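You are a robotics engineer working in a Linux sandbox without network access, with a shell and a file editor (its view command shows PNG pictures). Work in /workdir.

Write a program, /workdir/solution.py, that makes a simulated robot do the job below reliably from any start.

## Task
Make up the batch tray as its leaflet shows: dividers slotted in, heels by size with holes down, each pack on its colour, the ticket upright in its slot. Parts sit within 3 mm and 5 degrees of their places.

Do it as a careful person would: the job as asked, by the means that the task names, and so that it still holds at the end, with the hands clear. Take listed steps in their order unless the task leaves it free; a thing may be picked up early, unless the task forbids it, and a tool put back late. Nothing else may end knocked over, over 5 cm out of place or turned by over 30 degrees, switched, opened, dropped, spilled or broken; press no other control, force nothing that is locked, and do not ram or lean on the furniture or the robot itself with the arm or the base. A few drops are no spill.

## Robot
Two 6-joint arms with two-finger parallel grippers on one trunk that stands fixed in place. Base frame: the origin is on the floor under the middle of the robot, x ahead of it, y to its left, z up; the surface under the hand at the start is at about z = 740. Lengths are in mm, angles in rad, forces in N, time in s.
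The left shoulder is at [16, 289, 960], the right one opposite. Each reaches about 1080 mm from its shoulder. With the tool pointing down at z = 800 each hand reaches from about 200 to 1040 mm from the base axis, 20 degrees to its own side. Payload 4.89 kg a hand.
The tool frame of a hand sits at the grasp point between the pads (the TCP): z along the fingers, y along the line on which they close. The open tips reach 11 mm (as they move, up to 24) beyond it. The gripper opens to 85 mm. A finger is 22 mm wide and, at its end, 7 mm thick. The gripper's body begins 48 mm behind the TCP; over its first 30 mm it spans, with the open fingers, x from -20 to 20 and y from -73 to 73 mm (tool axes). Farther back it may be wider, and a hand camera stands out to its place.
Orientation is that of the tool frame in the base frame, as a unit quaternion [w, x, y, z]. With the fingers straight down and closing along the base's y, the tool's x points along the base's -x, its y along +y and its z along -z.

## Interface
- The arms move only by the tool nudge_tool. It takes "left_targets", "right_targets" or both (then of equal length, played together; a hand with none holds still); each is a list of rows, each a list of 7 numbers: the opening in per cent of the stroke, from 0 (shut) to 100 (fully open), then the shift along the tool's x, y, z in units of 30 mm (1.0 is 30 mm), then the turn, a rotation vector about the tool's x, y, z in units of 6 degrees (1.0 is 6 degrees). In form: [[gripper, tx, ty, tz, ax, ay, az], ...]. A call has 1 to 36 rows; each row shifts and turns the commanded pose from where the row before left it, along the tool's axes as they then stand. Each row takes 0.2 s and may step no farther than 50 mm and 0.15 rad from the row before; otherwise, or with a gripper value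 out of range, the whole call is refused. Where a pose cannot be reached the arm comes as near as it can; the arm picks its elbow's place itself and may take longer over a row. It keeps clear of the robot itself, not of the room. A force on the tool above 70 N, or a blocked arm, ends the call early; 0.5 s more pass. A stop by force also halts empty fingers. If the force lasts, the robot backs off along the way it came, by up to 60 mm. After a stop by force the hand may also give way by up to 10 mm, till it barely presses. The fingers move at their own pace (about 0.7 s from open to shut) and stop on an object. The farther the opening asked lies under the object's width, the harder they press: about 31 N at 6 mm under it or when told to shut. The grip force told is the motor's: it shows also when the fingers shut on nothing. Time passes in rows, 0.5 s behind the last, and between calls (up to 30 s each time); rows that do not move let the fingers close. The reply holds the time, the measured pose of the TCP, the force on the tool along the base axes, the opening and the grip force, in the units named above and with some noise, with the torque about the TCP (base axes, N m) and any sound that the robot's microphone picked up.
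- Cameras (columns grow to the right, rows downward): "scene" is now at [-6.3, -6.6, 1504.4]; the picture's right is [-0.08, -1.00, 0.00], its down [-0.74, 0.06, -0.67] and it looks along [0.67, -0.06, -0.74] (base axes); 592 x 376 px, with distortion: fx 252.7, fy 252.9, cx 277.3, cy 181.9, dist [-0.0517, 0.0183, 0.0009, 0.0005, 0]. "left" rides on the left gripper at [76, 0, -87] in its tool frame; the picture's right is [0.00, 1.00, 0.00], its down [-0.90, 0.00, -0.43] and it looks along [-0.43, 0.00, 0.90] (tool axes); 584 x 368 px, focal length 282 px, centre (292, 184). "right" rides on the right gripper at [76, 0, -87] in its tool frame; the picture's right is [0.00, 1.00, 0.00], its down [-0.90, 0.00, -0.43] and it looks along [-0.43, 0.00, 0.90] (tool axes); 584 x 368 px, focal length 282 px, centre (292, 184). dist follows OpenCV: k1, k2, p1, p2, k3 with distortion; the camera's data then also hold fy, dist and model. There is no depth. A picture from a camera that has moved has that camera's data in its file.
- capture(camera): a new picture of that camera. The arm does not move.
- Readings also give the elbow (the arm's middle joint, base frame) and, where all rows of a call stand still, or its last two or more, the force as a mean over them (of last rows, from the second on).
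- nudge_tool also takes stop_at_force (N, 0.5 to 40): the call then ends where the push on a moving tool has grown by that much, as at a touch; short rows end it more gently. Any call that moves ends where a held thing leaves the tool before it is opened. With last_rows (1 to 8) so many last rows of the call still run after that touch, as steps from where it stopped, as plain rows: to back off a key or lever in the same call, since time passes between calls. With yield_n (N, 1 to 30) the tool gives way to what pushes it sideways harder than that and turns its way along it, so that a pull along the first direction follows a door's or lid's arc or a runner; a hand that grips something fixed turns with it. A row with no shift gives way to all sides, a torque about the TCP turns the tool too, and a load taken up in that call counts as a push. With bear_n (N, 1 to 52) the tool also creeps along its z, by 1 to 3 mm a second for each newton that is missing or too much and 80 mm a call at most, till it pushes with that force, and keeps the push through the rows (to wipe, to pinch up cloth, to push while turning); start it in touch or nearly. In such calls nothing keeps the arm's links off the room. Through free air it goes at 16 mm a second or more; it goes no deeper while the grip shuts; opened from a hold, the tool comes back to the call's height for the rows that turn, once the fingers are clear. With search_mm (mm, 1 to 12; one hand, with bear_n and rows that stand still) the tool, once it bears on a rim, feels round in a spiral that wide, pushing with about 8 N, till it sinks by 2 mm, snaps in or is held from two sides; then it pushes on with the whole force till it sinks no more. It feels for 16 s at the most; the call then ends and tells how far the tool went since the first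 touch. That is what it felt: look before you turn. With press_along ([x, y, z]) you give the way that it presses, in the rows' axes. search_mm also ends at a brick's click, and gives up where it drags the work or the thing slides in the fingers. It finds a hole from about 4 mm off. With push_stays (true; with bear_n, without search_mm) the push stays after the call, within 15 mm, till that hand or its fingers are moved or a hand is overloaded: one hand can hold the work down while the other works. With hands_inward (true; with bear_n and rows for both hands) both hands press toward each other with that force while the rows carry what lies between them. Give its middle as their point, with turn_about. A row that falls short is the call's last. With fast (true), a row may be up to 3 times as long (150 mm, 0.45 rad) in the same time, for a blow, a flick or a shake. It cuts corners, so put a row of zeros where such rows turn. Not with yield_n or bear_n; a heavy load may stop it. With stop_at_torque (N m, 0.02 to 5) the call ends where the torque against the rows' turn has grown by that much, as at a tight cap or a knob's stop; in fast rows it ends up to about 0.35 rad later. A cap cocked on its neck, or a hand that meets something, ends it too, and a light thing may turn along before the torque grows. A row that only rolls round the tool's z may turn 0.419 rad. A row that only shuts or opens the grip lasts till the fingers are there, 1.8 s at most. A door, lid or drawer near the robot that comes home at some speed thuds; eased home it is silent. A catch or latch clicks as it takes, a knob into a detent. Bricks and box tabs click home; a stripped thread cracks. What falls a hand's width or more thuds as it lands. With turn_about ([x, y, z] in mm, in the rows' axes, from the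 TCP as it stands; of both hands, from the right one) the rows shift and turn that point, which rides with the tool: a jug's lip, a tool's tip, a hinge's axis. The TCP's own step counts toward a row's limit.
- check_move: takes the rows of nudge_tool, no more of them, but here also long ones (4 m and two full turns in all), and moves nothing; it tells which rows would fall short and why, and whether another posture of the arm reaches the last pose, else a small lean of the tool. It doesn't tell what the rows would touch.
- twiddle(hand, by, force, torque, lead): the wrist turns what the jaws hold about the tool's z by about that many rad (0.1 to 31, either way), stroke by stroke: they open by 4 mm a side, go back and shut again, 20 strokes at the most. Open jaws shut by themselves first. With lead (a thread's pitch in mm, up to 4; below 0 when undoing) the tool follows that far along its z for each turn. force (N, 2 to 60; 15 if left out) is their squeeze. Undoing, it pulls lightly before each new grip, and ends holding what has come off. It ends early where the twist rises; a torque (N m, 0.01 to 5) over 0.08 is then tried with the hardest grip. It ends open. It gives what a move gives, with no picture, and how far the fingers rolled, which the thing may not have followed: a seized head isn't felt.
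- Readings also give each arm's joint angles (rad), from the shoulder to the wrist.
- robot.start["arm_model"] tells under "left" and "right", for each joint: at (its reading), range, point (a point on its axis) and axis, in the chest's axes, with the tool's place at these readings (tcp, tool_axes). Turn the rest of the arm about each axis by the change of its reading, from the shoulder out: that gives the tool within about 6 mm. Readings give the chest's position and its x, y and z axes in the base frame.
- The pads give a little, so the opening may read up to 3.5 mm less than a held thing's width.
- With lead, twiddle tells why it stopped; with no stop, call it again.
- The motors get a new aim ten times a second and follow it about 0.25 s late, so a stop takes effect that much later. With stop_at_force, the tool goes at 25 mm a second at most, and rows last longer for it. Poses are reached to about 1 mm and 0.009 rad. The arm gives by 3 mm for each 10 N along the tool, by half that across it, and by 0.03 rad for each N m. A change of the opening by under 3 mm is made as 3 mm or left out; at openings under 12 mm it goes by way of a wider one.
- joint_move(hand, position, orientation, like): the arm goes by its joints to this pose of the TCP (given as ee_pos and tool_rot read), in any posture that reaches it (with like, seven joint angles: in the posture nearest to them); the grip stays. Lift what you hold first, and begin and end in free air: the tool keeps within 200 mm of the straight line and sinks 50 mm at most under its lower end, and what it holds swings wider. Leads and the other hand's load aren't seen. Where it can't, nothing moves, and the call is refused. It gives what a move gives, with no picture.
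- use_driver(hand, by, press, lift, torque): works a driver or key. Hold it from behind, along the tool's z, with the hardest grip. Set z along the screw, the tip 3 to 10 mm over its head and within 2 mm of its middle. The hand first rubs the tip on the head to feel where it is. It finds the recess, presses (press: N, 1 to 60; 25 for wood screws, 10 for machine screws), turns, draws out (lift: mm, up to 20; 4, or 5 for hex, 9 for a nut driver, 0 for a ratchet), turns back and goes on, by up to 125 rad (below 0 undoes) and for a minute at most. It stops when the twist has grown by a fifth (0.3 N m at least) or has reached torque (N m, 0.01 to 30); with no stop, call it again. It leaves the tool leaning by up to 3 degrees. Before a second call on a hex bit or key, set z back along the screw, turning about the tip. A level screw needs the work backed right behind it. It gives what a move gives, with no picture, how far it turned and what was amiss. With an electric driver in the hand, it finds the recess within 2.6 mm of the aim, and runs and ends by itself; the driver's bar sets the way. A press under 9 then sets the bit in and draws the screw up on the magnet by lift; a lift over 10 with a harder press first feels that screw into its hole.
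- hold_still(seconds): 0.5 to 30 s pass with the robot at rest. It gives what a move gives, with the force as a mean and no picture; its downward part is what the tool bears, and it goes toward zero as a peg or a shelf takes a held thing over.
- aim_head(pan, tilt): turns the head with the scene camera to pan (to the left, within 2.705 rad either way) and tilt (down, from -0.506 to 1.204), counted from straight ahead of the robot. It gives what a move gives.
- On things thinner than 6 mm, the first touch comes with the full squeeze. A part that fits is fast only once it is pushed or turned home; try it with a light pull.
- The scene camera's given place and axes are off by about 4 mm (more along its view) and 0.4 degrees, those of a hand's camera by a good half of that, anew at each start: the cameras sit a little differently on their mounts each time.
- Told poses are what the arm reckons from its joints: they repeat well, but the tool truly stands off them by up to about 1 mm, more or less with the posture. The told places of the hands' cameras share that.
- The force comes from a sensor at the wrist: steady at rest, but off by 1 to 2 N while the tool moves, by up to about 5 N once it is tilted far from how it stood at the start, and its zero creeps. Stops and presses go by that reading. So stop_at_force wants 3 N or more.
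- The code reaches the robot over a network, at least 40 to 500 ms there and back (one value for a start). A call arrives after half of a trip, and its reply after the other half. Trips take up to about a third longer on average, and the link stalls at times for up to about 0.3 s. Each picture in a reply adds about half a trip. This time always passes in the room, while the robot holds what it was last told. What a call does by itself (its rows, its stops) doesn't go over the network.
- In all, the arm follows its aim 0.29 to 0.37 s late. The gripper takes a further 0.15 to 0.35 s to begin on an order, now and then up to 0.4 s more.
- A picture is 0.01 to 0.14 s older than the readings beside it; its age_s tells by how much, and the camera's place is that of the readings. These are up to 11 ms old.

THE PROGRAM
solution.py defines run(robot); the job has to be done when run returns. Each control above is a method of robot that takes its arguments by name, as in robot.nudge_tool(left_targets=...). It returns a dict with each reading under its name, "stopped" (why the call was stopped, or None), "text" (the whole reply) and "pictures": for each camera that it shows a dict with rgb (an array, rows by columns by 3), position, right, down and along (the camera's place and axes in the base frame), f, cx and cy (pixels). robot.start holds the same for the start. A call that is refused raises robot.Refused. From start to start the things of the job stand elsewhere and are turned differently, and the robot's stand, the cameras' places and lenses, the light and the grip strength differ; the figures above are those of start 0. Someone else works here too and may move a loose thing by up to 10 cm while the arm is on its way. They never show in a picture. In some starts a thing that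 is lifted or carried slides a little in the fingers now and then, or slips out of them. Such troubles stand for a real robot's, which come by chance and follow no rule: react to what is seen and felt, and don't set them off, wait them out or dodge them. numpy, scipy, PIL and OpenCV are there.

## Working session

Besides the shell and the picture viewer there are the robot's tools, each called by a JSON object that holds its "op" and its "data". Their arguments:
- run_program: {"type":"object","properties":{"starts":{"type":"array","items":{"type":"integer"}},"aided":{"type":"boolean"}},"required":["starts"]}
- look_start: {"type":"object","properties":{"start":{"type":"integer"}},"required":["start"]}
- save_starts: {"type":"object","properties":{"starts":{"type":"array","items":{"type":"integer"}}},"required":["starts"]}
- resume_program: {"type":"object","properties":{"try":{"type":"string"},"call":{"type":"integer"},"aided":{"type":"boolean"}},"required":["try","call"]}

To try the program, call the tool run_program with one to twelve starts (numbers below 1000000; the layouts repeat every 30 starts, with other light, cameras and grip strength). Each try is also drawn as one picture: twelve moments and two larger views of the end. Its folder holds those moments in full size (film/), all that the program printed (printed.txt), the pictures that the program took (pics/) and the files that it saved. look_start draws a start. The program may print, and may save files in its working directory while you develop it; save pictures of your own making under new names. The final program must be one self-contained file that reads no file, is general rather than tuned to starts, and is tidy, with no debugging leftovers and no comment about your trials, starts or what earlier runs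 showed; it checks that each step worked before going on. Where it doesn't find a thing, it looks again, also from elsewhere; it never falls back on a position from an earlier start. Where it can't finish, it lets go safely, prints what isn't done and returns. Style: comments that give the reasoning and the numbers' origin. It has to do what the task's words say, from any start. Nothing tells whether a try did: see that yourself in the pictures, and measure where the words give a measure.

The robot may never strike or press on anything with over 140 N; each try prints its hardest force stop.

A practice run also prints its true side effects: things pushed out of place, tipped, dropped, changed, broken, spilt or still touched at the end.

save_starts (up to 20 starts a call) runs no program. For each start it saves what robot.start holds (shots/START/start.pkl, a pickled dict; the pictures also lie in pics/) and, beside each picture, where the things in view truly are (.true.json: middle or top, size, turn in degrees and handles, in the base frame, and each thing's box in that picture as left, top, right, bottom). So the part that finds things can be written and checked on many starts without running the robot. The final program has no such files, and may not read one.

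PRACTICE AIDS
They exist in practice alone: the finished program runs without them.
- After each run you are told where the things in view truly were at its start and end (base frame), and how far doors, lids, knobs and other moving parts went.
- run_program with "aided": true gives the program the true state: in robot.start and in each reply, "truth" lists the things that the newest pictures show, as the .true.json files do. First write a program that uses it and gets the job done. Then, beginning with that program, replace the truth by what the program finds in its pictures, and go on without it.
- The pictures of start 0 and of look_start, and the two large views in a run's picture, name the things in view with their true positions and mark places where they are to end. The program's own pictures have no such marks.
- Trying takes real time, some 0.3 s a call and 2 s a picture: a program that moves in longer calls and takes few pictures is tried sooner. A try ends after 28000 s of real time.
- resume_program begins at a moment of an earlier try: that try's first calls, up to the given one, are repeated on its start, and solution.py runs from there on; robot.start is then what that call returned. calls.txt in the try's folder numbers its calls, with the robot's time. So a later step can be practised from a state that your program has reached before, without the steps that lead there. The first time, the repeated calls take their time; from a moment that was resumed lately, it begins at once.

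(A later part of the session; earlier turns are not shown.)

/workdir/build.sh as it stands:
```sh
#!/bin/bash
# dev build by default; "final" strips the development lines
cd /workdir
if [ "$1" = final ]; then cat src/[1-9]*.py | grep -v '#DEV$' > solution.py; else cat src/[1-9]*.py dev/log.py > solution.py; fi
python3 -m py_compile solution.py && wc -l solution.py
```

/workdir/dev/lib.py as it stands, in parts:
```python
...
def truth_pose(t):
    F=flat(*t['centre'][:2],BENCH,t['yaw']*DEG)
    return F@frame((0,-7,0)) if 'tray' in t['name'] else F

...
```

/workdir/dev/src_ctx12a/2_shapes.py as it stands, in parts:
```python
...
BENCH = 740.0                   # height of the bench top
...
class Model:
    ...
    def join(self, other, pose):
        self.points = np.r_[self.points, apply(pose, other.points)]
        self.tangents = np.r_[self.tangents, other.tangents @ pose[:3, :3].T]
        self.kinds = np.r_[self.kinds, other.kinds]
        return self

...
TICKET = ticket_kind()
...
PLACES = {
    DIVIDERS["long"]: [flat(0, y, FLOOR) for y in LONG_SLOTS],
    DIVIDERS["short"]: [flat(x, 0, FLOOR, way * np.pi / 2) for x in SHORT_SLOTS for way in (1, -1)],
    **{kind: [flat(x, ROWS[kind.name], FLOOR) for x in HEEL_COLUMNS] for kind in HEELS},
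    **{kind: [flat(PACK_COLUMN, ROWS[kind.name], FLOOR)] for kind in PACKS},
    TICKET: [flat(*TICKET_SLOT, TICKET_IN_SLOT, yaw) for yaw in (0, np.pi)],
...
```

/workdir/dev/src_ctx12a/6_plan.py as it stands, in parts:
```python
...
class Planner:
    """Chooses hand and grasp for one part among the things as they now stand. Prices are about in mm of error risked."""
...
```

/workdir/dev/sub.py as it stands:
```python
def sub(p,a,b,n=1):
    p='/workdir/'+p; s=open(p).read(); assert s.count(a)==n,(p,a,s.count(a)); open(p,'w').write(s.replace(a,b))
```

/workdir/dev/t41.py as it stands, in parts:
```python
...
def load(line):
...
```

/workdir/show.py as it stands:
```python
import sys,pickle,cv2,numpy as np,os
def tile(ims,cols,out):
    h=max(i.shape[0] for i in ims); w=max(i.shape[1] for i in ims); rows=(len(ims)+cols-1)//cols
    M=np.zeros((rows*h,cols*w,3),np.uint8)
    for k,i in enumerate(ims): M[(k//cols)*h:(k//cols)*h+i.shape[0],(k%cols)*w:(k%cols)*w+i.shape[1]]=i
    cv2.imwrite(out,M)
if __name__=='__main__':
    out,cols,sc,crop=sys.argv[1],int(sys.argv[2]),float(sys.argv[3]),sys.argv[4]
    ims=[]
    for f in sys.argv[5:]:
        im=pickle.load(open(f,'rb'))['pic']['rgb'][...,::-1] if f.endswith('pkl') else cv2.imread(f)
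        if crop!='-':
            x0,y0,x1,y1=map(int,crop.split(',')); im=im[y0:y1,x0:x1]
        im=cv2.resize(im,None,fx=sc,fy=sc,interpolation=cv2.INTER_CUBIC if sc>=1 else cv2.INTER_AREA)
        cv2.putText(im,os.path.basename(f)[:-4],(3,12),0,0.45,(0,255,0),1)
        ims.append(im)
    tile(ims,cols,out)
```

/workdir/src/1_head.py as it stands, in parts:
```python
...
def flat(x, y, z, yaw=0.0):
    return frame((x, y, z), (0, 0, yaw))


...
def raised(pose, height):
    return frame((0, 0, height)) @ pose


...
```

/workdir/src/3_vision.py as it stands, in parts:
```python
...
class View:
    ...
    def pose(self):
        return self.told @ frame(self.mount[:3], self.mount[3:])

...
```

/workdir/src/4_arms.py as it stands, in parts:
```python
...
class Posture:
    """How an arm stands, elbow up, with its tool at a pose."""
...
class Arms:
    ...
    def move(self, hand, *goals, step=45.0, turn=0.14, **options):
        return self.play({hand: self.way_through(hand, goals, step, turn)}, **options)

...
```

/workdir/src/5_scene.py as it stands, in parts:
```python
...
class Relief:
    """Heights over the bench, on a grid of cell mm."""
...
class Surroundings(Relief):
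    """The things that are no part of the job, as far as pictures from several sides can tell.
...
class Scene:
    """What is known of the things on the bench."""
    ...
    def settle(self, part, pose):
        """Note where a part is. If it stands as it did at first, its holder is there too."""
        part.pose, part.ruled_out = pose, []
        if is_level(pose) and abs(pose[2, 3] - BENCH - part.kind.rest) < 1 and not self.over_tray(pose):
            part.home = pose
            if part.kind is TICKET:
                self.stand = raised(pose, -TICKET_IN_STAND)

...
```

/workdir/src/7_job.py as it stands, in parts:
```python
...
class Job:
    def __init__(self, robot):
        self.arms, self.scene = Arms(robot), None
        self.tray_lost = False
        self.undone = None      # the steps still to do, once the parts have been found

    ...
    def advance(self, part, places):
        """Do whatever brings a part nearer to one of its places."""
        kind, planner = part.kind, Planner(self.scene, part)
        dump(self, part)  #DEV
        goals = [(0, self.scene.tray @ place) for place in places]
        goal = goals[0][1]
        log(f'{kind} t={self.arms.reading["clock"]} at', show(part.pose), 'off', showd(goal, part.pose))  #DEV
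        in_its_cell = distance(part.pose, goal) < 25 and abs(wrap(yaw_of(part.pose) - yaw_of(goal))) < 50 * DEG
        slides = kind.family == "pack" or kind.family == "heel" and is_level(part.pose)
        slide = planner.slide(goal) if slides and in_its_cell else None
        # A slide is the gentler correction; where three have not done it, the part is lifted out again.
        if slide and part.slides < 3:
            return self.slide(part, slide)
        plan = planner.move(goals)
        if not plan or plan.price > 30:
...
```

```bash
cd /workdir && cat dev/lib.py | head -60; grep -ln "Planner(" dev/*.py | grep -v solution | head; ls shots | wc -l; cat shots/2000/pics/000_scene.true.json | head -c 900
```

```text
import glob,pickle,sys,os,time,json
for _f in sorted(glob.glob('/workdir/src/[0-9]*.py')): exec(compile(open(_f).read(),_f,'exec'))
def log(*a): pass
sys.path.insert(0,'/workdir')
from show import tile
np.set_printoptions(suppress=True,precision=2,linewidth=200)
def toolpose(read,h):
    q=read[h+'_tool_rot']; return frame(read[h+'_ee_pos'],Rotation.from_quat([q[1],q[2],q[3],q[0]]).as_rotvec())
def loadview(f,mounts):
    d=pickle.load(open(f,'rb')); h=d['hand']; v=View(h,d['pic'],mounts[h]); v.hand=h; v.read=d['read']; v.rgb=d['pic']['rgb']; v.name=os.path.basename(f)
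    for k in HANDS:
        T=toolpose(d['read'],k)
        for b in finger_bodies(d['read'][k+'_gripper_width'])+(HAND_BODIES if k!=h else []): v.hide(apply(T,b))
    return v
def overlay(v,items,sc=2,mask=True):
    im=cv2.resize(np.ascontiguousarray(v.rgb[...,::-1]),None,fx=sc,fy=sc,interpolation=cv2.INTER_CUBIC)
    if mask:
        cs,_=cv2.findContours(cv2.resize(v.free,None,fx=sc,fy=sc,interpolation=0),cv2.RETR_LIST,cv2.CHAIN_APPROX_SIMPLE); cv2.drawContours(im,cs,-1,(255,128,0),1)
    for model,pose in items:
        m=Match(v,model,pose,2.5)
        found,clear,scale,keep=m.off,m.clear,m.scale,m.seen
        uv=v.project(apply(pose,model.points[keep]))[0]
        for p,f,c,s in zip(uv,found,clear,scale):
            ok=c>.3 and abs(f)<max(.8,.8*s)
            cv2.circle(im,tuple(int(x) for x in np.round(((p+.5)*sc-.5)*8)),7,(0,200,0) if ok else (255,0,255),-1,cv2.LINE_AA,3)
    cv2.putText(im,v.name,(3,12),0,.45,(0,255,0),1)
    return im
def show(F): return np.r_[F[:3,3],np.degrees(Rotation.from_matrix(F[:3,:3]).as_rotvec())]

def truth_pose(t):
    F=flat(*t['centre'][:2],BENCH,t['yaw']*DEG)
    return F@frame((0,-7,0)) if 'tray' in t['name'] else F

def loadrun(run,mounts=None):
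    """{call number: View} of a run with the spy wrapper"""
    ps=sorted(glob.glob(run+'/p[0-9]*.pkl'),key=lambda f:int(os.path.basename(f)[1:-4]))
    out={}
    js=[(f,json.load(open(f))) for f in sorted(glob.glob(run+'/pics/*.json'),key=lambda f:int(os.path.basename(f).split('_')[0])) if 'true' not in f and not os.path.basename(f).startswith('000_')]
    k=0
    for f in ps:
        d=pickle.load(open(f,'rb')); h=d['hand']
        while not (js[k][0].endswith(h+'.json') and np.allclose(js[k][1].get('position',js[k][1].get('pos')),d['pic']['position'],atol=0.2)): k+=1
        d['pic']['rgb']=cv2.imread(js[k][0][:-5]+'.png')[...,::-1]; png=js[k][0][:-5]+'.png'; k+=1
        v=View(h,d['pic'],np.zeros(6) if mounts is None else mounts[h]); v.read=d['read']; v.rgb=d['pic']['rgb']; v.name=os.path.basename(f); v.truth=d['truth']; v.png=png
        v.tool={k_:toolpose(d['read'],k_) for k_ in HANDS}
        for k_ in HANDS:
            for b in finger_bodies(d['read'][k_+'_gripper_width'])+(HAND_BODIES if k_!=h else []): v.hide(apply(v.tool[k_],b))
        out[int(os.path.basename(f)[1:-4])]=v
    return out
def showd(a,b): return offset(a,b)/[1,1,1,DEG,DEG,DEG]

def loadscene(run,call):
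    """the scene as dumped last before that call"""
    f=max((f for f in glob.glob(run+'/s[0-9]*.pkl') if int(f.split('/s')[-1][:-4])<=call),key=lambda f:int(f.split('/s')[-1][:-4]))
    d=pickle.load(open(f,'rb')); s=Scene(d['tray']); s.rack,s.stand=d['rack'],d['stand']
    if d['sur']:
        s.surroundings=u=Surroundings.__new__(Surroundings); u.cell=4; u.heights,u.edge=d['sur']
        if np.size(u.edge)==2: u.edge=flat(u.edge[1],0,BENCH,-u.edge[0])
        u.brink=u.inland(level_grid(u.ORIGIN + (u.EXTENT - 4) / 2, (u.EXTENT - 4) / 2, 4, BENCH))<-20
    for p,(pose,near,home) in zip(s.parts,d['parts']): p.pose,p.near,p.home=pose,near,home
150
{"time_s": 0.0, "things": [{"name": "wooden batch tray", "centre": [585.0, 12.0, 754.0], "size": [336.0, 264.0, 28.0], "yaw": -90.0, "tilt": 0, "foot_top_z": [740.0, 768.0], "box": [205, 149, 328, 225]}, {"name": "small bare heel", "centre": [475.0, -489.0, 748.0], "size": [46.0, 39.0, 16.0], "yaw": 168.0, "tilt": 0, "foot_top_z": [740.0, 756.0], "box": [434, 204, 449, 219]}, {"name": "small bare heel", "centre": [655.0, 384.0, 748.0], "size": [46.0, 39.0, 16.0], "yaw": -177.0, "tilt": 0, "foot_top_z": [740.0, 756.0], "box": [142, 165, 156, 178]}, {"name": "banded pack of grey covers", "centre": [532.0, -333.0, 751.0], "size": [128.0, 50.0, 22.0], "yaw": -63.0, "tilt": 0, "foot_top_z": [740.0, 762.0], "box": [368, 185, 404, 211]}, {"name": "medium bare heel", "centre": [469.0, 415.0, 749.0], "size": [53.0, 45.0, 19.0], "yaw": -154.0, "tilt": 0, "foot_top_z": [740.0, 759.0], "box": [114, 
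```

```bash
cd /workdir && cat > dev/t70.py <<'E'
exec(open('/workdir/dev/lib.py').read())
for st in range(2010,2040):
    th={}
    for f in glob.glob(f'/workdir/shots/{st}/pics/*.true.json'):
        for t in json.load(open(f))['things']: th[t['name']]=t
    s=Scene(truth_pose(th['wooden batch tray']))
    s.surroundings=u=Surroundings.__new__(Surroundings); Relief.__init__(u,4); u.edge=flat(400,0,BENCH,0)
    for kind,pl in PLACES.items():
        ps=[p for p in s.parts if p.kind is kind]
        for i,p in enumerate(ps): p.pose=s.tray@pl[i*(len(pl)//len(ps))]
    T=s.parts[-1]
    if 'yellow batch ticket' not in th: print(st,'no ticket'); continue
    s.settle(T,raised(truth_pose(th['yellow batch ticket']),8))
    P=Planner(s,T); out=[]
    for pl in PLACES[TICKET]:
        p=P.move([(0,s.tray@pl)])
        out.append('none' if not p else f'{p.price:5.1f} {p.hand:5} g={p.grasp.price:4.1f} roll={Posture(p.hand,p.goal@p.grasp.hold).roll:5.2f}')
    print(st%30, T.pose[:2,3], '|'.join(out))
E
python3 dev/t70.py
```

```text
0 [825.  22.]   6.1 right g= 0.0 roll= 1.35|  6.3 right g= 0.0 roll=-1.80
1 [894.  49.]  15.8 right g= 9.3 roll= 1.62| 16.0 right g= 9.3 roll= 1.27
2 [766.  61.]   5.8 left  g= 0.0 roll=-1.13|  6.1 right g= 0.0 roll= 1.22
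3 [812. 141.]   6.0 left  g= 0.0 roll=-1.16|  6.3 left  g= 0.0 roll=-1.16
4 [844. -52.]   6.4 right g= 0.0 roll=-1.76|  6.2 right g= 0.0 roll= 1.38
5 [846. 163.]   6.2 left  g= 0.0 roll=-1.15|  6.3 left  g= 0.0 roll=-1.15
6 [975.  53.]  20.5 right g=14.0 roll= 1.61|none
7 [767. 116.]   5.8 left  g= 0.0 roll=-1.04|  6.3 left  g= 0.0 roll=-1.04
8 [928.  36.]  15.9 right g= 9.3 roll= 1.44| 35.5 left  g=28.7 roll=-1.23
9 [954.  37.]  24.0 left  g=17.3 roll=-1.30| 46.9 right g=40.0 roll=-1.85
10 [881.  37.]  10.9 right g= 4.7 roll= 1.47| 11.2 right g= 4.7 roll=-1.84
11 [826. 112.]   6.0 left  g= 0.0 roll=-1.18|  6.4 left  g= 0.0 roll= 1.96
12 [864. 165.]   6.4 left  g= 0.0 roll=-1.13|  6.6 left  g= 0.0 roll=-1.13
13 [824.  11.]   6.1 right g= 0.0 roll= 1.29|  6.3 right g= 0.0 roll=-1.85
14 [855.  53.]   6.1 left  g= 0.0 roll=-1.14|  6.5 left  g= 0.0 roll= 2.00
15 [929.   5.]  15.8 left  g= 9.3 roll=-0.99| 18.5 right g=11.7 roll= 1.33
16 [885.  55.]   8.8 left  g= 2.3 roll=-1.13| 16.1 right g= 9.3 roll= 1.17
17 [880. 140.]   5.4 left  g= 0.0 roll= 0.13|  5.6 left  g= 0.0 roll= 0.13
18 [885.  73.]   8.9 left  g= 2.3 roll=-1.16| 13.8 right g= 7.0 roll= 1.19
19 [992. 174.]  44.8 left  g=38.0 roll= 1.59| 60.9 left  g=54.0 roll= 1.59
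20 [794. 150.]   5.6 left  g= 0.0 roll=-1.09|  6.1 left  g= 0.0 roll= 2.05
21 [951. 156.]  11.4 left  g= 4.7 roll=-1.35| 35.5 left  g=28.7 roll= 1.79
22 [995.  68.]  48.2 right g=41.6 roll= 1.53|none
23 [819.  78.]   6.1 left  g= 0.0 roll=-1.16|  6.3 left  g= 0.0 roll=-1.16
24 [989. 202.]  21.0 left  g=15.0 roll=-0.94| 20.7 left  g=15.0 roll=-1.22
25 [921. -83.]   8.9 right g= 2.3 roll= 1.55|  9.0 right g= 2.3 roll=-1.67
26 [894. 218.]   5.6 left  g= 0.0 roll= 1.78|  5.4 left  g= 0.0 roll=-1.36
27 [860. -16.]   6.1 right g= 0.0 roll= 1.29|  6.4 right g= 0.0 roll=-1.85
28 [920.  37.]  13.3 right g= 7.0 roll= 1.53| 13.6 right g= 7.0 roll=-1.86
29 [860.  89.]   6.5 left  g= 0.0 roll=-1.20|  6.4 left  g= 0.0 roll=-1.20
```

```bash
cd /workdir && cp -r src dev/src_ctx13a && python3 - <<'E'
exec(open('dev/sub.py').read())
sub('src/7_job.py','''        goals = [(0, self.scene.tray @ place) for place in places]
        goal = goals[0][1]
''','''        # A plate's second place is the other way round, and has to be clearly easier to be worth the half turn.
        goals = [(3 * index, self.scene.tray @ place) for index, place in enumerate(places)]
        goal = goals[0][1]
''')
E
./build.sh final && diff solution.py dev/solution_059.py; cp solution.py dev/solution_061.py; python3 -c "import solution"
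```

```text
2324 solution.py
2205,2206c2205
<         # A plate's second place is the other way round, and has to be clearly easier to be worth the half turn.
<         goals = [(3 * index, self.scene.tray @ place) for index, place in enumerate(places)]
---
>         goals = [(0, self.scene.tray @ place) for place in places]
```

{"op": "run_program", "data": {"starts": [3020,3021,3022,3023,3024,3025,3026,3027,3028,3029]}}

```text
start 3020: the program ran to its end; ended at 737 s after 339 calls; force stops 0; side effects: none; picture: runs/061_start3020/film.png
truly, at the start (base frame, mm): wooden batch tray middle [585.0, 12.0, 754.0], turned -90.0 degrees; small bare heel middle [475.0, -489.0, 748.0], turned 168.0 degrees; small bare heel middle [655.0, 384.0, 748.0], turned -177.0 degrees; banded pack of grey covers middle [532.0, -333.0, 751.0], turned -63.0 degrees; medium bare heel middle [469.0, 415.0, 749.0], turned -154.0 degrees; medium bare heel middle [712.0, -410.0, 749.0], turned -74.0 degrees; banded pack of white covers middle [799.0, -291.0, 751.0], turned 176.0 degrees; large bare heel middle [820.0, -400.0, 751.0], turned -139.0 degrees; large bare heel middle [570.0, 476.0, 751.0], turned -86.0 degrees; banded pack of red covers middle [650.0, -255.0, 751.0], turned 104.0 degrees; long divider middle [579.0, 321.0, 757.0], turned -5.0 degrees; short divider middle [574.0, 261.0, 757.0], turned -5.0 degrees; long divider middle [577.0, 291.0, 757.0], turned -5.0 degrees; short divider middle [571.0, 231.0, 757.0], turned -5.0 degrees; yellow batch ticket middle [794.0, 150.0, 775.0], turned -56.0 degrees; divider rack middle [575.0, 276.0, 747.0], turned -95.0 degrees
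truly, at the end (base frame, mm): wooden batch tray middle [586.0, 13.0, 754.0], turned -89.0 degrees; small bare heel middle [501.0, 50.0, 754.0], turned -90.0 degrees; small bare heel middle [500.0, 130.0, 754.0], turned -90.0 degrees; banded pack of grey covers middle [501.0, -71.0, 757.0], turned -89.0 degrees; medium bare heel middle [578.0, 131.0, 756.0], turned -90.0 degrees; medium bare heel middle [579.0, 49.0, 756.0], turned -89.0 degrees; banded pack of white covers middle [581.0, -69.0, 757.0], turned -91.0 degrees; large bare heel middle [657.0, 50.0, 757.0], turned -87.0 degrees; large bare heel middle [655.0, 134.0, 757.0], turned -90.0 degrees; banded pack of red covers middle [658.0, -70.0, 757.0], turned -89.0 degrees; long divider middle [618.0, 13.0, 757.0], turned -89.0 degrees; short divider middle [578.0, 91.0, 757.0], turned 1.0 degrees; long divider middle [540.0, 13.0, 757.0], turned -89.0 degrees; short divider middle [579.0, 9.0, 757.0], turned 1.0 degrees; yellow batch ticket middle [711.0, -68.0, 779.0], turned -90.0 degrees; address label middle [653.0, 535.0, 815.0], turned -90.0 degrees
The tray is made up, and every part was seen in its place.

start 3021: the program ran to its end; ended at 693 s after 333 calls; force stops 0; side effects: none; picture: runs/061_start3021/film.png
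truly, at the start (base frame, mm): wooden batch tray middle [777.0, 115.0, 754.0], turned -90.0 degrees; small bare heel middle [670.0, -368.0, 748.0], turned -94.0 degrees; small bare heel middle [884.0, 485.0, 748.0], turned -121.0 degrees; banded pack of grey covers middle [697.0, -191.0, 751.0], turned -99.0 degrees; medium bare heel middle [666.0, 516.0, 749.0], turned 136.0 degrees; medium bare heel middle [811.0, -333.0, 749.0], turned -165.0 degrees; banded pack of white covers middle [964.0, -221.0, 751.0], turned 27.0 degrees; large bare heel middle [990.0, -328.0, 751.0], turned 40.0 degrees; large bare heel middle [776.0, 462.0, 751.0], turned 41.0 degrees; banded pack of red covers middle [821.0, -191.0, 751.0], turned -99.0 degrees; long divider middle [805.0, 400.0, 757.0], turned 0.0 degrees; short divider middle [805.0, 340.0, 757.0], turned 0.0 degrees; long divider middle [805.0, 370.0, 757.0], turned 0.0 degrees; short divider middle [805.0, 310.0, 757.0], turned 0.0 degrees; yellow batch ticket middle [951.0, 156.0, 775.0], turned -87.0 degrees; divider rack middle [805.0, 355.0, 747.0], turned -90.0 degrees
truly, at the end (base frame, mm): wooden batch tray middle [777.0, 118.0, 754.0], turned -89.0 degrees; small bare heel middle [692.0, 154.0, 754.0], turned -89.0 degrees; small bare heel middle [690.0, 237.0, 754.0], turned -89.0 degrees; banded pack of grey covers middle [693.0, 34.0, 757.0], turned -87.0 degrees; medium bare heel middle [768.0, 237.0, 756.0], turned -89.0 degrees; medium bare heel middle [770.0, 156.0, 756.0], turned -90.0 degrees; banded pack of white covers middle [772.0, 36.0, 757.0], turned -89.0 degrees; large bare heel middle [847.0, 156.0, 757.0], turned -89.0 degrees; large bare heel middle [846.0, 240.0, 757.0],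 turned -90.0 degrees; banded pack of red covers middle [849.0, 38.0, 757.0], turned -90.0 degrees; long divider middle [808.0, 118.0, 757.0], turned -89.0 degrees; short divider middle [769.0, 196.0, 757.0], turned 1.0 degrees; long divider middle [730.0, 117.0, 757.0], turned -89.0 degrees; short divider middle [770.0, 114.0, 757.0], turned 1.0 degrees; yellow batch ticket middle [902.0, 37.0, 780.0], turned -89.0 degrees; star nut middle [663.0, -600.0, 749.0], turned -90.0 degrees
Trying again, as the part has left the fingers.
Trying again, as the fingers did not get hold of the white pack.
The tray is made up, and every part was seen in its place.

start 3022: the program ran to its end; ended at 607 s after 276 calls; force stops 0; side effects: none; picture: runs/061_start3022/film.png
truly, at the start (base frame, mm): wooden batch tray middle [792.0, 47.0, 754.0], turned -88.0 degrees; small bare heel middle [699.0, -421.0, 748.0], turned 103.0 degrees; small bare heel middle [1066.0, 359.0, 748.0], turned 143.0 degrees; banded pack of grey covers middle [687.0, -223.0, 751.0], turned -66.0 degrees; medium bare heel middle [669.0, 476.0, 749.0], turned -168.0 degrees; medium bare heel middle [768.0, -403.0, 749.0], turned 93.0 degrees; banded pack of white covers middle [953.0, -184.0, 751.0], turned -12.0 degrees; large bare heel middle [978.0, -306.0, 751.0], turned -128.0 degrees; large bare heel middle [875.0, 434.0, 751.0], turned 52.0 degrees; banded pack of red covers middle [810.0, -226.0, 751.0], turned -101.0 degrees; long divider middle [799.0, 345.0, 757.0], turned 1.0 degrees; short divider middle [800.0, 285.0, 757.0], turned 1.0 degrees; long divider middle [799.0, 315.0, 757.0], turned 1.0 degrees; short divider middle [801.0, 255.0, 757.0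], turned 1.0 degrees; yellow batch ticket middle [995.0, 68.0, 775.0], turned -100.0 degrees; feed plate middle [760.0, -510.0, 761.0], turned 0.0 degrees
truly, at the end (base frame, mm): wooden batch tray middle [792.0, 49.0, 754.0], turned -88.0 degrees; small bare heel middle [706.0, 81.0, 754.0], turned -87.0 degrees; small bare heel middle [702.0, 164.0, 754.0], turned -87.0 degrees; banded pack of grey covers middle [709.0, -36.0, 757.0], turned -88.0 degrees; medium bare heel middle [779.0, 168.0, 756.0], turned -87.0 degrees; medium bare heel middle [783.0, 84.0, 756.0], turned -89.0 degrees; banded pack of white covers middle [787.0, -33.0, 757.0], turned -89.0 degrees; large bare heel middle [862.0, 89.0, 757.0], turned -87.0 degrees; large bare heel middle [857.0, 170.0, 757.0], turned -86.0 degrees; banded pack of red covers middle [866.0, -30.0, 757.0], turned -88.0 degrees; long divider middle [823.0, 50.0, 757.0], turned -88.0 degrees; short divider middle [781.0, 126.0, 757.0], turned 2.0 degrees; long divider middle [746.0, 47.0, 757.0], turned -88.0 degrees; short divider middle [785.0, 44.0, 757.0], turned 3.0 degrees; yellow batch ticket middle [921.0, -27.0, 779.0], turned -88.0 degrees; star nut middle [663.0, -650.0, 749.0], turned -90.0 degrees
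Trying again, as the fingers did not get hold of the large heel.
The tray is made up, and every part was seen in its place.

start 3023: the program ran to its end; ended at 649 s after 305 calls; force stops 0; side effects: none; picture: runs/061_start3023/film.png
truly, at the start (base frame, mm): wooden batch tray middle [608.0, 38.0, 754.0], turned -92.0 degrees; small bare heel middle [518.0, -322.0, 748.0], turned 54.0 degrees; small bare heel middle [741.0, 425.0, 748.0], turned -78.0 degrees; banded pack of grey covers middle [523.0, -210.0, 751.0], turned -19.0 degrees; medium bare heel middle [569.0, 517.0, 749.0], turned -93.0 degrees; medium bare heel middle [692.0, -413.0, 749.0], turned 155.0 degrees; banded pack of white covers middle [762.0, -220.0, 751.0], turned 179.0 degrees; large bare heel middle [806.0, -362.0, 751.0], turned -180.0 degrees; large bare heel middle [645.0, 425.0, 751.0], turned -75.0 degrees; banded pack of red covers middle [643.0, -259.0, 751.0], turned -84.0 degrees; long divider middle [646.0, 353.0, 757.0], turned 5.0 degrees; short divider middle [651.0, 293.0, 757.0], turned 5.0 degrees; long divider middle [648.0, 323.0, 757.0], turned 5.0 degrees; short divider middle [654.0, 263.0, 757.0], turned 5.0 degrees; yellow batch ticket middle [819.0, 78.0, 775.0], turned -94.0 degrees; feed plate middle [610.0, -510.0, 761.0], turned 0.0 degrees
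truly, at the end (base frame, mm): wooden batch tray middle [608.0, 38.0, 754.0], turned -92.0 degrees; small bare heel middle [524.0, 78.0, 754.0], turned -92.0 degrees; small bare heel middle [528.0, 159.0, 754.0], turned -92.0 degrees; banded pack of grey covers middle [519.0, -41.0, 757.0], turned -92.0 degrees; medium bare heel middle [606.0, 157.0, 756.0], turned -92.0 degrees; medium bare heel middle [602.0, 75.0, 756.0], turned -92.0 degrees; banded pack of white covers middle [597.0, -43.0, 757.0], turned -92.0 degrees; large bare heel middle [680.0, 72.0, 757.0], turned -93.0 degrees; large bare heel middle [684.0, 154.0, 757.0], turned -93.0 degrees; banded pack of red covers middle [675.0, -46.0, 757.0], turned -92.0 degrees; long divider middle [640.0, 37.0, 757.0], turned -92.0 degrees; short divider middle [604.0, 116.0, 757.0], turned -2.0 degrees; long divider middle [562.0, 40.0, 757.0], turned -92.0 degrees; short divider middle [601.0, 35.0, 757.0], turned -2.0 degrees; yellow batch ticket middle [730.0, -48.0, 779.0], turned -92.0 degrees; star nut middle [513.0, -650.0, 749.0], turned -90.0 degrees
Trying again, as the part has left the fingers.
The tray is made up, and every part was seen in its place.

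start 3024: the program ran to its end; ended at 649 s after 283 calls; force stops 0; side effects: none; picture: runs/061_start3024/film.png
truly, at the start (base frame, mm): wooden batch tray middle [760.0, 48.0, 754.0], turned 100.0 degrees; small bare heel middle [725.0, -421.0, 748.0], turned 123.0 degrees; small bare heel middle [843.0, 404.0, 748.0], turned -24.0 degrees; banded pack of grey covers middle [684.0, -273.0, 751.0], turned 122.0 degrees; medium bare heel middle [740.0, 560.0, 749.0], turned 59.0 degrees; medium bare heel middle [808.0, -427.0, 749.0], turned 157.0 degrees; banded pack of white covers middle [939.0, -273.0, 751.0], turned -130.0 degrees; large bare heel middle [940.0, -399.0, 751.0], turned -59.0 degrees; large bare heel middle [766.0, 462.0, 751.0], turned 7.0 degrees; banded pack of red covers middle [801.0, -243.0, 751.0], turned -74.0 degrees; long divider middle [805.0, 350.0, 757.0], turned 0.0 degrees; short divider middle [805.0, 290.0, 757.0], turned 0.0 degrees; long divider middle [805.0, 320.0, 757.0], turned 0.0 degrees; short divider middle [805.0, 260.0, 757.0], turned 0.0 degrees; yellow batch ticket middle [989.0, 202.0, 775.0], turned -90.0 degrees; feed plate middle [760.0, -510.0, 761.0], turned 0.0 degrees
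truly, at the end (base frame, mm): wooden batch tray middle [757.0, 49.0, 754.0], turned 100.0 degrees; small bare heel middle [862.0, -55.0, 754.0], turned 100.0 degrees; small bare heel middle [848.0, 25.0, 754.0], turned 100.0 degrees; banded pack of grey covers middle [828.0, 145.0, 757.0], turned 100.0 degrees; medium bare heel middle [770.0, 15.0, 756.0], turned 98.0 degrees; medium bare heel middle [784.0, -67.0, 756.0], turned 100.0 degrees; banded pack of white covers middle [751.0, 132.0, 757.0], turned 99.0 degrees; large bare heel middle [707.0, -81.0, 757.0], turned 100.0 degrees; large bare heel middle [693.0, 1.0, 757.0], turned 100.0 degrees; banded pack of red covers middle [674.0, 118.0, 757.0], turned 99.0 degrees; long divider middle [726.0, 43.0, 757.0], turned 100.0 degrees; short divider middle [777.0, -27.0, 757.0], turned -170.0 degrees; long divider middle [802.0, 56.0, 757.0], turned 100.0 degrees; short divider middle [764.0, 53.0, 757.0], turned -170.0 degrees; yellow batch ticket middle [621.0, 109.0, 779.0], turned 99.0 degrees; star nut middle [663.0, -650.0, 749.0], turned -90.0 degrees
Trying again, as the fingers did not get hold of the medium heel.
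The tray is made up, and every part was seen in its place.

start 3025: the program ran to its end; ended at 604 s after 294 calls; force stops 0; side effects: none; picture: runs/061_start3025/film.png
truly, at the start (base frame, mm): wooden batch tray middle [737.0, -94.0, 754.0], turned -85.0 degrees; small bare heel middle [612.0, -527.0, 748.0], turned 122.0 degrees; small bare heel middle [984.0, 236.0, 748.0], turned -15.0 degrees; banded pack of grey covers middle [634.0, -359.0, 751.0], turned -103.0 degrees; medium bare heel middle [633.0, 286.0, 749.0], turned 100.0 degrees; medium bare heel middle [735.0, -529.0, 749.0], turned -49.0 degrees; banded pack of white covers middle [899.0, -384.0, 751.0], turned -169.0 degrees; large bare heel middle [836.0, -552.0, 751.0], turned 43.0 degrees; large bare heel middle [756.0, 315.0, 751.0], turned -80.0 degrees; banded pack of red covers middle [752.0, -401.0, 751.0], turned -109.0 degrees; long divider middle [775.0, 204.0, 757.0], turned 1.0 degrees; short divider middle [776.0, 144.0, 757.0], turned 1.0 degrees; long divider middle [775.0, 174.0, 757.0], turned 1.0 degrees; short divider middle [776.0, 114.0, 757.0], turned 1.0 degrees; yellow batch ticket middle [921.0, -83.0, 775.0], turned -96.0 degrees; feed plate middle [710.0, -660.0, 761.0], turned 0.0 degrees
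truly, at the end (base frame, mm): wooden batch tray middle [735.0, -93.0, 754.0], turned -85.0 degrees; small bare heel middle [647.0, -64.0, 754.0], turned -86.0 degrees; small bare heel middle [640.0, 18.0, 754.0], turned -86.0 degrees; banded pack of grey covers middle [657.0, -182.0, 757.0], turned -85.0 degrees; medium bare heel middle [719.0, 25.0, 756.0], turned -85.0 degrees; medium bare heel middle [725.0, -57.0, 756.0], turned -85.0 degrees; banded pack of white covers middle [735.0, -176.0, 757.0], turned -85.0 degrees; large bare heel middle [803.0, -50.0, 757.0], turned -85.0 degrees; large bare heel middle [796.0, 32.0, 757.0], turned -84.0 degrees; banded pack of red covers middle [812.0, -169.0, 757.0], turned -86.0 degrees; long divider middle [767.0, -90.0, 757.0], turned -85.0 degrees; short divider middle [721.0, -16.0, 757.0], turned 5.0 degrees; long divider middle [689.0, -97.0, 757.0], turned -85.0 degrees; short divider middle [728.0, -98.0, 757.0], turned 5.0 degrees; yellow batch ticket middle [866.0, -164.0, 779.0], turned -86.0 degrees
Trying again, as the fingers did not get hold of the small heel.
The tray is made up, and every part was seen in its place.

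start 3026: the program ran to its end; ended at 804 s after 352 calls; force stops 0; side effects: none; picture: runs/061_start3026/film.png
truly, at the start (base frame, mm): wooden batch tray middle [689.0, 106.0, 754.0], turned 91.0 degrees; small bare heel middle [559.0, -377.0, 748.0], turned -145.0 degrees; small bare heel middle [865.0, 482.0, 748.0], turned 157.0 degrees; banded pack of grey covers middle [582.0, -247.0, 751.0], turned -109.0 degrees; medium bare heel middle [570.0, 346.0, 749.0], turned 41.0 degrees; medium bare heel middle [741.0, -337.0, 749.0], turned 174.0 degrees; banded pack of white covers middle [897.0, -176.0, 751.0], turned -106.0 degrees; large bare heel middle [828.0, -331.0, 751.0], turned -112.0 degrees; large bare heel middle [694.0, 517.0, 751.0], turned 92.0 degrees; banded pack of red covers middle [726.0, -167.0, 751.0], turned -88.0 degrees; long divider middle [780.0, 415.0, 757.0], turned 6.0 degrees; short divider middle [786.0, 356.0, 757.0], turned 6.0 degrees; long divider middle [783.0, 385.0, 757.0], turned 6.0 degrees; short divider middle [789.0, 326.0, 757.0], turned 6.0 degrees; yellow batch ticket middle [894.0, 218.0, 775.0], turned -81.0 degrees; divider rack middle [785.0, 371.0, 747.0], turned -84.0 degrees
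truly, at the end (base frame, mm): wooden batch tray middle [690.0, 107.0, 754.0], turned 91.0 degrees; small bare heel middle [778.0, -10.0, 754.0], turned 91.0 degrees; small bare heel middle [775.0, 72.0, 754.0], turned 92.0 degrees; banded pack of grey covers middle [773.0, 191.0, 757.0], turned 92.0 degrees; medium bare heel middle [698.0, 70.0, 756.0], turned 91.0 degrees; medium bare heel middle [699.0, -13.0, 756.0], turned 91.0 degrees; banded pack of white covers middle [694.0, 188.0, 757.0], turned 91.0 degrees; large bare heel middle [621.0, -14.0, 757.0], turned 93.0 degrees; large bare heel middle [620.0, 68.0, 757.0], turned 91.0 degrees; banded pack of red covers middle [617.0, 186.0, 757.0], turned 91.0 degrees; long divider middle [658.0, 106.0, 757.0], turned 91.0 degrees; short divider middle [699.0, 29.0, 757.0], turned -179.0 degrees; long divider middle [736.0, 108.0, 757.0], turned 91.0 degrees; short divider middle [697.0, 110.0, 757.0], turned -179.0 degrees; yellow batch ticket middle [563.0, 185.0, 779.0], turned 91.0 degrees; star nut middle [563.0, -600.0, 749.0], turned -90.0 degrees
The tray is made up, and every part was seen in its place.

start 3027: the program ran to its end; ended at 563 s after 273 calls; force stops 0; side effects: none; picture: runs/061_start3027/film.png
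truly, at the start (base frame, mm): wooden batch tray middle [655.0, -13.0, 754.0], turned -92.0 degrees; small bare heel middle [521.0, -457.0, 748.0], turned 5.0 degrees; small bare heel middle [862.0, 389.0, 748.0], turned -31.0 degrees; banded pack of grey covers middle [498.0, -303.0, 751.0], turned -31.0 degrees; medium bare heel middle [628.0, 470.0, 749.0], turned -85.0 degrees; medium bare heel middle [659.0, -472.0, 749.0], turned 170.0 degrees; banded pack of white covers middle [788.0, -269.0, 751.0], turned 142.0 degrees; large bare heel middle [905.0, -344.0, 751.0], turned -91.0 degrees; large bare heel middle [654.0, 383.0, 751.0], turned 19.0 degrees; banded pack of red covers middle [657.0, -332.0, 751.0], turned -75.0 degrees; long divider middle [654.0, 310.0, 757.0], turned -2.0 degrees; short divider middle [652.0, 250.0, 757.0], turned -2.0 degrees; long divider middle [653.0, 280.0, 757.0], turned -2.0 degrees; short divider middle [651.0, 220.0, 757.0], turned -2.0 degrees; yellow batch ticket middle [860.0, -16.0, 775.0], turned -100.0 degrees; feed plate middle [610.0, -560.0, 761.0], turned 0.0 degrees
truly, at the end (base frame, mm): wooden batch tray middle [654.0, -11.0, 754.0], turned -92.0 degrees; small bare heel middle [570.0, 29.0, 754.0], turned -92.0 degrees; small bare heel middle [573.0, 110.0, 754.0], turned -92.0 degrees; banded pack of grey covers middle [566.0, -91.0, 757.0], turned -92.0 degrees; medium bare heel middle [649.0, 107.0, 756.0], turned -93.0 degrees; medium bare heel middle [648.0, 26.0, 756.0], turned -91.0 degrees; banded pack of white covers middle [644.0, -93.0, 757.0], turned -92.0 degrees; large bare heel middle [725.0, 23.0, 757.0], turned -92.0 degrees; large bare heel middle [729.0, 106.0, 757.0], turned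 -93.0 degrees; banded pack of red covers middle [721.0, -95.0, 757.0], turned -92.0 degrees; long divider middle [686.0, -12.0, 757.0], turned -92.0 degrees; short divider middle [649.0, 67.0, 757.0], turned -2.0 degrees; long divider middle [608.0, -10.0, 757.0], turned -92.0 degrees; short divider middle [647.0, -15.0, 757.0], turned -2.0 degrees; yellow batch ticket middle [777.0, -96.0, 779.0], turned -92.0 degrees; feed plate middle [610.0, -560.0, 761.0], turned 0.0 degrees
Trying again, as the fingers did not get hold of the medium heel.
The tray is made up, and every part was seen in its place.

start 3028: the program ran to its end; ended at 639 s after 295 calls; force stops 0; side effects: none; picture: runs/061_start3028/film.png
truly, at the start (base frame, mm): wooden batch tray middle [726.0, -103.0, 754.0], turned -92.0 degrees; small bare heel middle [612.0, -478.0, 748.0], turned -90.0 degrees; small bare heel middle [972.0, 285.0, 748.0], turned 9.0 degrees; banded pack of grey covers middle [617.0, -359.0, 751.0], turned -92.0 degrees; medium bare heel middle [702.0, 260.0, 749.0], turned -8.0 degrees; medium bare heel middle [725.0, -548.0, 749.0], turned -17.0 degrees; banded pack of white covers middle [1014.0, -340.0, 751.0], turned 135.0 degrees; large bare heel middle [834.0, -521.0, 751.0], turned -89.0 degrees; large bare heel middle [694.0, 342.0, 751.0], turned -20.0 degrees; banded pack of red covers middle [805.0, -385.0, 751.0], turned -40.0 degrees; long divider middle [796.0, 192.0, 757.0], turned 3.0 degrees; short divider middle [799.0, 133.0, 757.0], turned 3.0 degrees; long divider middle [798.0, 162.0, 757.0], turned 3.0 degrees; short divider middle [801.0, 103.0, 757.0], turned 3.0 degrees; yellow batch ticket middle [920.0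, 37.0, 775.0], turned -106.0 degrees; feed plate middle [710.0, -660.0, 761.0], turned 0.0 degrees
truly, at the end (base frame, mm): wooden batch tray middle [724.0, -102.0, 754.0], turned -92.0 degrees; small bare heel middle [642.0, -62.0, 754.0], turned -93.0 degrees; small bare heel middle [644.0, 20.0, 754.0], turned -93.0 degrees; banded pack of grey covers middle [635.0, -181.0, 757.0], turned -93.0 degrees; medium bare heel middle [722.0, 16.0, 756.0], turned -93.0 degrees; medium bare heel middle [718.0, -65.0, 756.0], turned -93.0 degrees; banded pack of white covers middle [714.0, -183.0, 757.0], turned -92.0 degrees; large bare heel middle [796.0, -68.0, 757.0], turned -93.0 degrees; large bare heel middle [801.0, 14.0, 757.0], turned -93.0 degrees; banded pack of red covers middle [790.0, -187.0, 757.0], turned -93.0 degrees; long divider middle [756.0, -104.0, 757.0], turned -92.0 degrees; short divider middle [720.0, -24.0, 757.0], turned -2.0 degrees; long divider middle [679.0, -101.0, 757.0], turned -92.0 degrees; short divider middle [717.0, -106.0, 757.0], turned -2.0 degrees; yellow batch ticket middle [845.0, -189.0, 779.0], turned -92.0 degrees
Trying again, as the red pack is not where it should be.
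The tray is made up, and every part was seen in its place.

start 3029: the program ran to its end; ended at 785 s after 397 calls; force stops 0; side effects: none; picture: runs/061_start3029/film.png
truly, at the start (base frame, mm): wooden batch tray middle [657.0, 52.0, 754.0], turned -92.0 degrees; small bare heel middle [549.0, -416.0, 748.0], turned -179.0 degrees; small bare heel middle [787.0, 417.0, 748.0], turned -170.0 degrees; banded pack of grey covers middle [545.0, -256.0, 751.0], turned 141.0 degrees; medium bare heel middle [594.0, 477.0, 749.0], turned 25.0 degrees; medium bare heel middle [855.0, -386.0, 749.0], turned 146.0 degrees; banded pack of white covers middle [864.0, -244.0, 751.0], turned -84.0 degrees; large bare heel middle [760.0, -278.0, 751.0], turned -78.0 degrees; large bare heel middle [703.0, 462.0, 751.0], turned 88.0 degrees; banded pack of red covers middle [661.0, -259.0, 751.0], turned -81.0 degrees; long divider middle [639.0, 358.0, 757.0], turned 1.0 degrees; short divider middle [640.0, 298.0, 757.0], turned 1.0 degrees; long divider middle [639.0, 328.0, 757.0], turned 1.0 degrees; short divider middle [640.0, 268.0, 757.0], turned 1.0 degrees; yellow batch ticket middle [860.0, 89.0, 775.0], turned -106.0 degrees; feed plate middle [610.0, -510.0, 761.0], turned 0.0 degrees
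truly, at the end (base frame, mm): wooden batch tray middle [656.0, 53.0, 754.0], turned -92.0 degrees; small bare heel middle [572.0, 92.0, 754.0], turned -92.0 degrees; small bare heel middle [573.0, 174.0, 754.0], turned -92.0 degrees; banded pack of grey covers middle [567.0, -27.0, 757.0], turned -92.0 degrees; medium bare heel middle [651.0, 172.0, 756.0], turned -95.0 degrees; medium bare heel middle [649.0, 90.0, 756.0], turned -92.0 degrees; banded pack of white covers middle [645.0, -29.0, 757.0], turned -90.0 degrees; large bare heel middle [727.0, 88.0, 757.0], turned -94.0 degrees; large bare heel middle [731.0, 170.0, 757.0], turned -92.0 degrees; banded pack of red covers middle [724.0, -30.0, 757.0], turned -93.0 degrees; long divider middle [687.0, 52.0, 757.0], turned -92.0 degrees; short divider middle [651.0, 131.0, 757.0], turned -2.0 degrees; long divider middle [610.0, 54.0, 757.0], turned -92.0 degrees; short divider middle [649.0, 49.0, 757.0], turned -2.0 degrees; yellow batch ticket middle [778.0, -33.0, 779.0], turned -91.0 degrees; star nut middle [513.0, -650.0, 749.0], turned -90.0 degrees
The tray is made up, and every part was seen in its place.
```

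```bash
cd /workdir && cat > /tmp/s61.txt <<'E'
3020 586 13 -89, 501 50 -90, 500 130 -90, 501 -71 -89, 578 131 -90, 579 49 -89, 581 -69 -91, 657 50 -87, 655 134 -90, 658 -70 -89, 618 13 -89, 578 91 1, 540 13 -89, 579 9 1, 711 -68 -90
3021 777 118 -89, 692 154 -89, 690 237 -89, 693 34 -87, 768 237 -89, 770 156 -90, 772 36 -89, 847 156 -89, 846 240 -90, 849 38 -90, 808 118 -89, 769 196 1, 730 117 -89, 770 114 1, 902 37 -89
3022 792 49 -88, 706 81 -87, 702 164 -87, 709 -36 -88, 779 168 -87, 783 84 -89, 787 -33 -89, 862 89 -87, 857 170 -86, 866 -30 -88, 823 50 -88, 781 126 2, 746 47 -88, 785 44 3, 921 -27 -88
3023 608 38 -92, 524 78 -92, 528 159 -92, 519 -41 -92, 606 157 -92, 602 75 -92, 597 -43 -92, 680 72 -93, 684 154 -93, 675 -46 -92, 640 37 -92, 604 116 -2, 562 40 -92, 601 35 -2, 730 -48 -92
3024 757 49 100, 862 -55 100, 848 25 100, 828 145 100, 770 15 98, 784 -67 100, 751 132 99, 707 -81 100, 693 1 100, 674 118 99, 726 43 100, 777 -27 -170, 802 56 100, 764 53 -170, 621 109 99
3025 735 -93 -85, 647 -64 -86, 640 18 -86, 657 -182 -85, 719 25 -85, 725 -57 -85, 735 -176 -85, 803 -50 -85, 796 32 -84, 812 -169 -86, 767 -90 -85, 721 -16 5, 689 -97 -85, 728 -98 5, 866 -164 -86
3026 690 107 91, 778 -10 91, 775 72 92, 773 191 92, 698 70 91, 699 -13 91, 694 188 91, 621 -14 93, 620 68 91, 617 186 91, 658 106 91, 699 29 -179, 736 108 91, 697 110 -179, 563 185 91
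3027 654 -11 -92, 570 29 -92, 573 110 -92, 566 -91 -92, 649 107 -93, 648 26 -91, 644 -93 -92, 725 23 -92, 729 106 -93, 721 -95 -92, 686 -12 -92, 649 67 -2, 608 -10 -92, 647 -15 -2, 777 -96 -92
3028 724 -102 -92, 642 -62 -93, 644 20 -93, 635 -181 -93, 722 16 -93, 718 -65 -93, 714 -183 -92, 796 -68 -93, 801 14 -93, 790 -187 -93, 756 -104 -92, 720 -24 -2, 679 -101 -92, 717 -106 -2, 845 -189 -92
3029 656 53 -92, 572 92 -92, 573 174 -92, 567 -27 -92, 651 172 -95, 649 90 -92, 645 -29 -90, 727 88 -94, 731 170 -92, 724 -30 -93, 687 52 -92, 651 131 -2, 610 54 -92, 649 49 -2, 778 -33 -91
E
python3 dev/score.py /tmp/s61.txt | head -10
```

```text
3020 | yaw+0.00: worst 2.3 mm (red) 2.0 deg | yaw-0.45: worst 1.7 mm (red) 2.4 deg [0.9 1.2 1.4 0.9 1.  1.2 0.8 1.6 1.7 0.3 0.3 0.4 0.1 0.8]
3021 | yaw+0.00: worst 1.8 mm (T) 2.0 deg | yaw-0.15: worst 2.0 mm (l) 2.2 deg [0.6 1.3 0.8 0.3 1.2 0.8 0.4 2.  1.  1.1 0.2 1.1 0.1 1.5]
3022 | yaw+0.00: worst 2.0 mm (s) 2.0 deg | yaw+0.50: worst 1.8 mm (grey) 1.5 deg [1.4 0.2 1.8 0.9 1.7 1.6 0.7 1.2 0.5 1.  0.9 0.  0.7 0.7]
3023 | yaw+0.00: worst 1.3 mm (white) 1.0 deg | yaw-0.25: worst 1.3 mm (s) 0.8 deg [0.6 1.3 0.9 0.4 0.5 1.  0.4 0.4 1.  0.3 0.2 0.2 0.7 0.9]
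3024 | yaw+0.00: worst 2.5 mm (s) 2.0 deg | yaw-0.50: worst 1.9 mm (s) 1.5 deg [1.7 1.9 1.3 1.3 0.5 1.2 1.  0.2 0.6 0.9 0.3 0.7 1.3 0.9]
3025 | yaw+0.00: worst 1.3 mm (m) 1.0 deg | yaw-0.20: worst 0.9 mm (m) 1.2 deg [0.8 0.6 0.2 0.9 0.3 0.7 0.4 0.5 0.7 0.3 0.5 0.2 0.6 0.5]
3026 | yaw+0.00: worst 1.9 mm (white) 2.0 deg | yaw+0.40: worst 1.5 mm (white) 1.6 deg [0.2 0.9 0.1 0.2 1.5 1.5 1.  0.3 1.2 0.2 0.2 0.1 1.2 0.9]
3027 | yaw+0.00: worst 2.5 mm (m) 1.0 deg | yaw+0.35: worst 1.8 mm (m) 1.3 deg [0.6 0.7 0.8 1.8 0.2 0.7 1.4 0.6 1.6 0.1 0.3 0.3 0.2 0.7]
3028 | yaw+0.00: worst 2.2 mm (red) 1.0 deg | yaw-0.45: worst 1.5 mm (s) 0.6 deg [1.5 0.5 0.9 1.2 0.6 0.8 0.5 1.  1.4 0.6 0.4 1.4 0.3 0.5]
3029 | yaw+0.00: worst 2.4 mm (s) 3.0 deg | yaw+0.40: worst 1.8 mm (grey) 3.4 deg [0.4 1.4 1.8 1.3 1.1 1.7 1.  0.7 1.2 1.  0.2 0.3 0.2 0.9]
```

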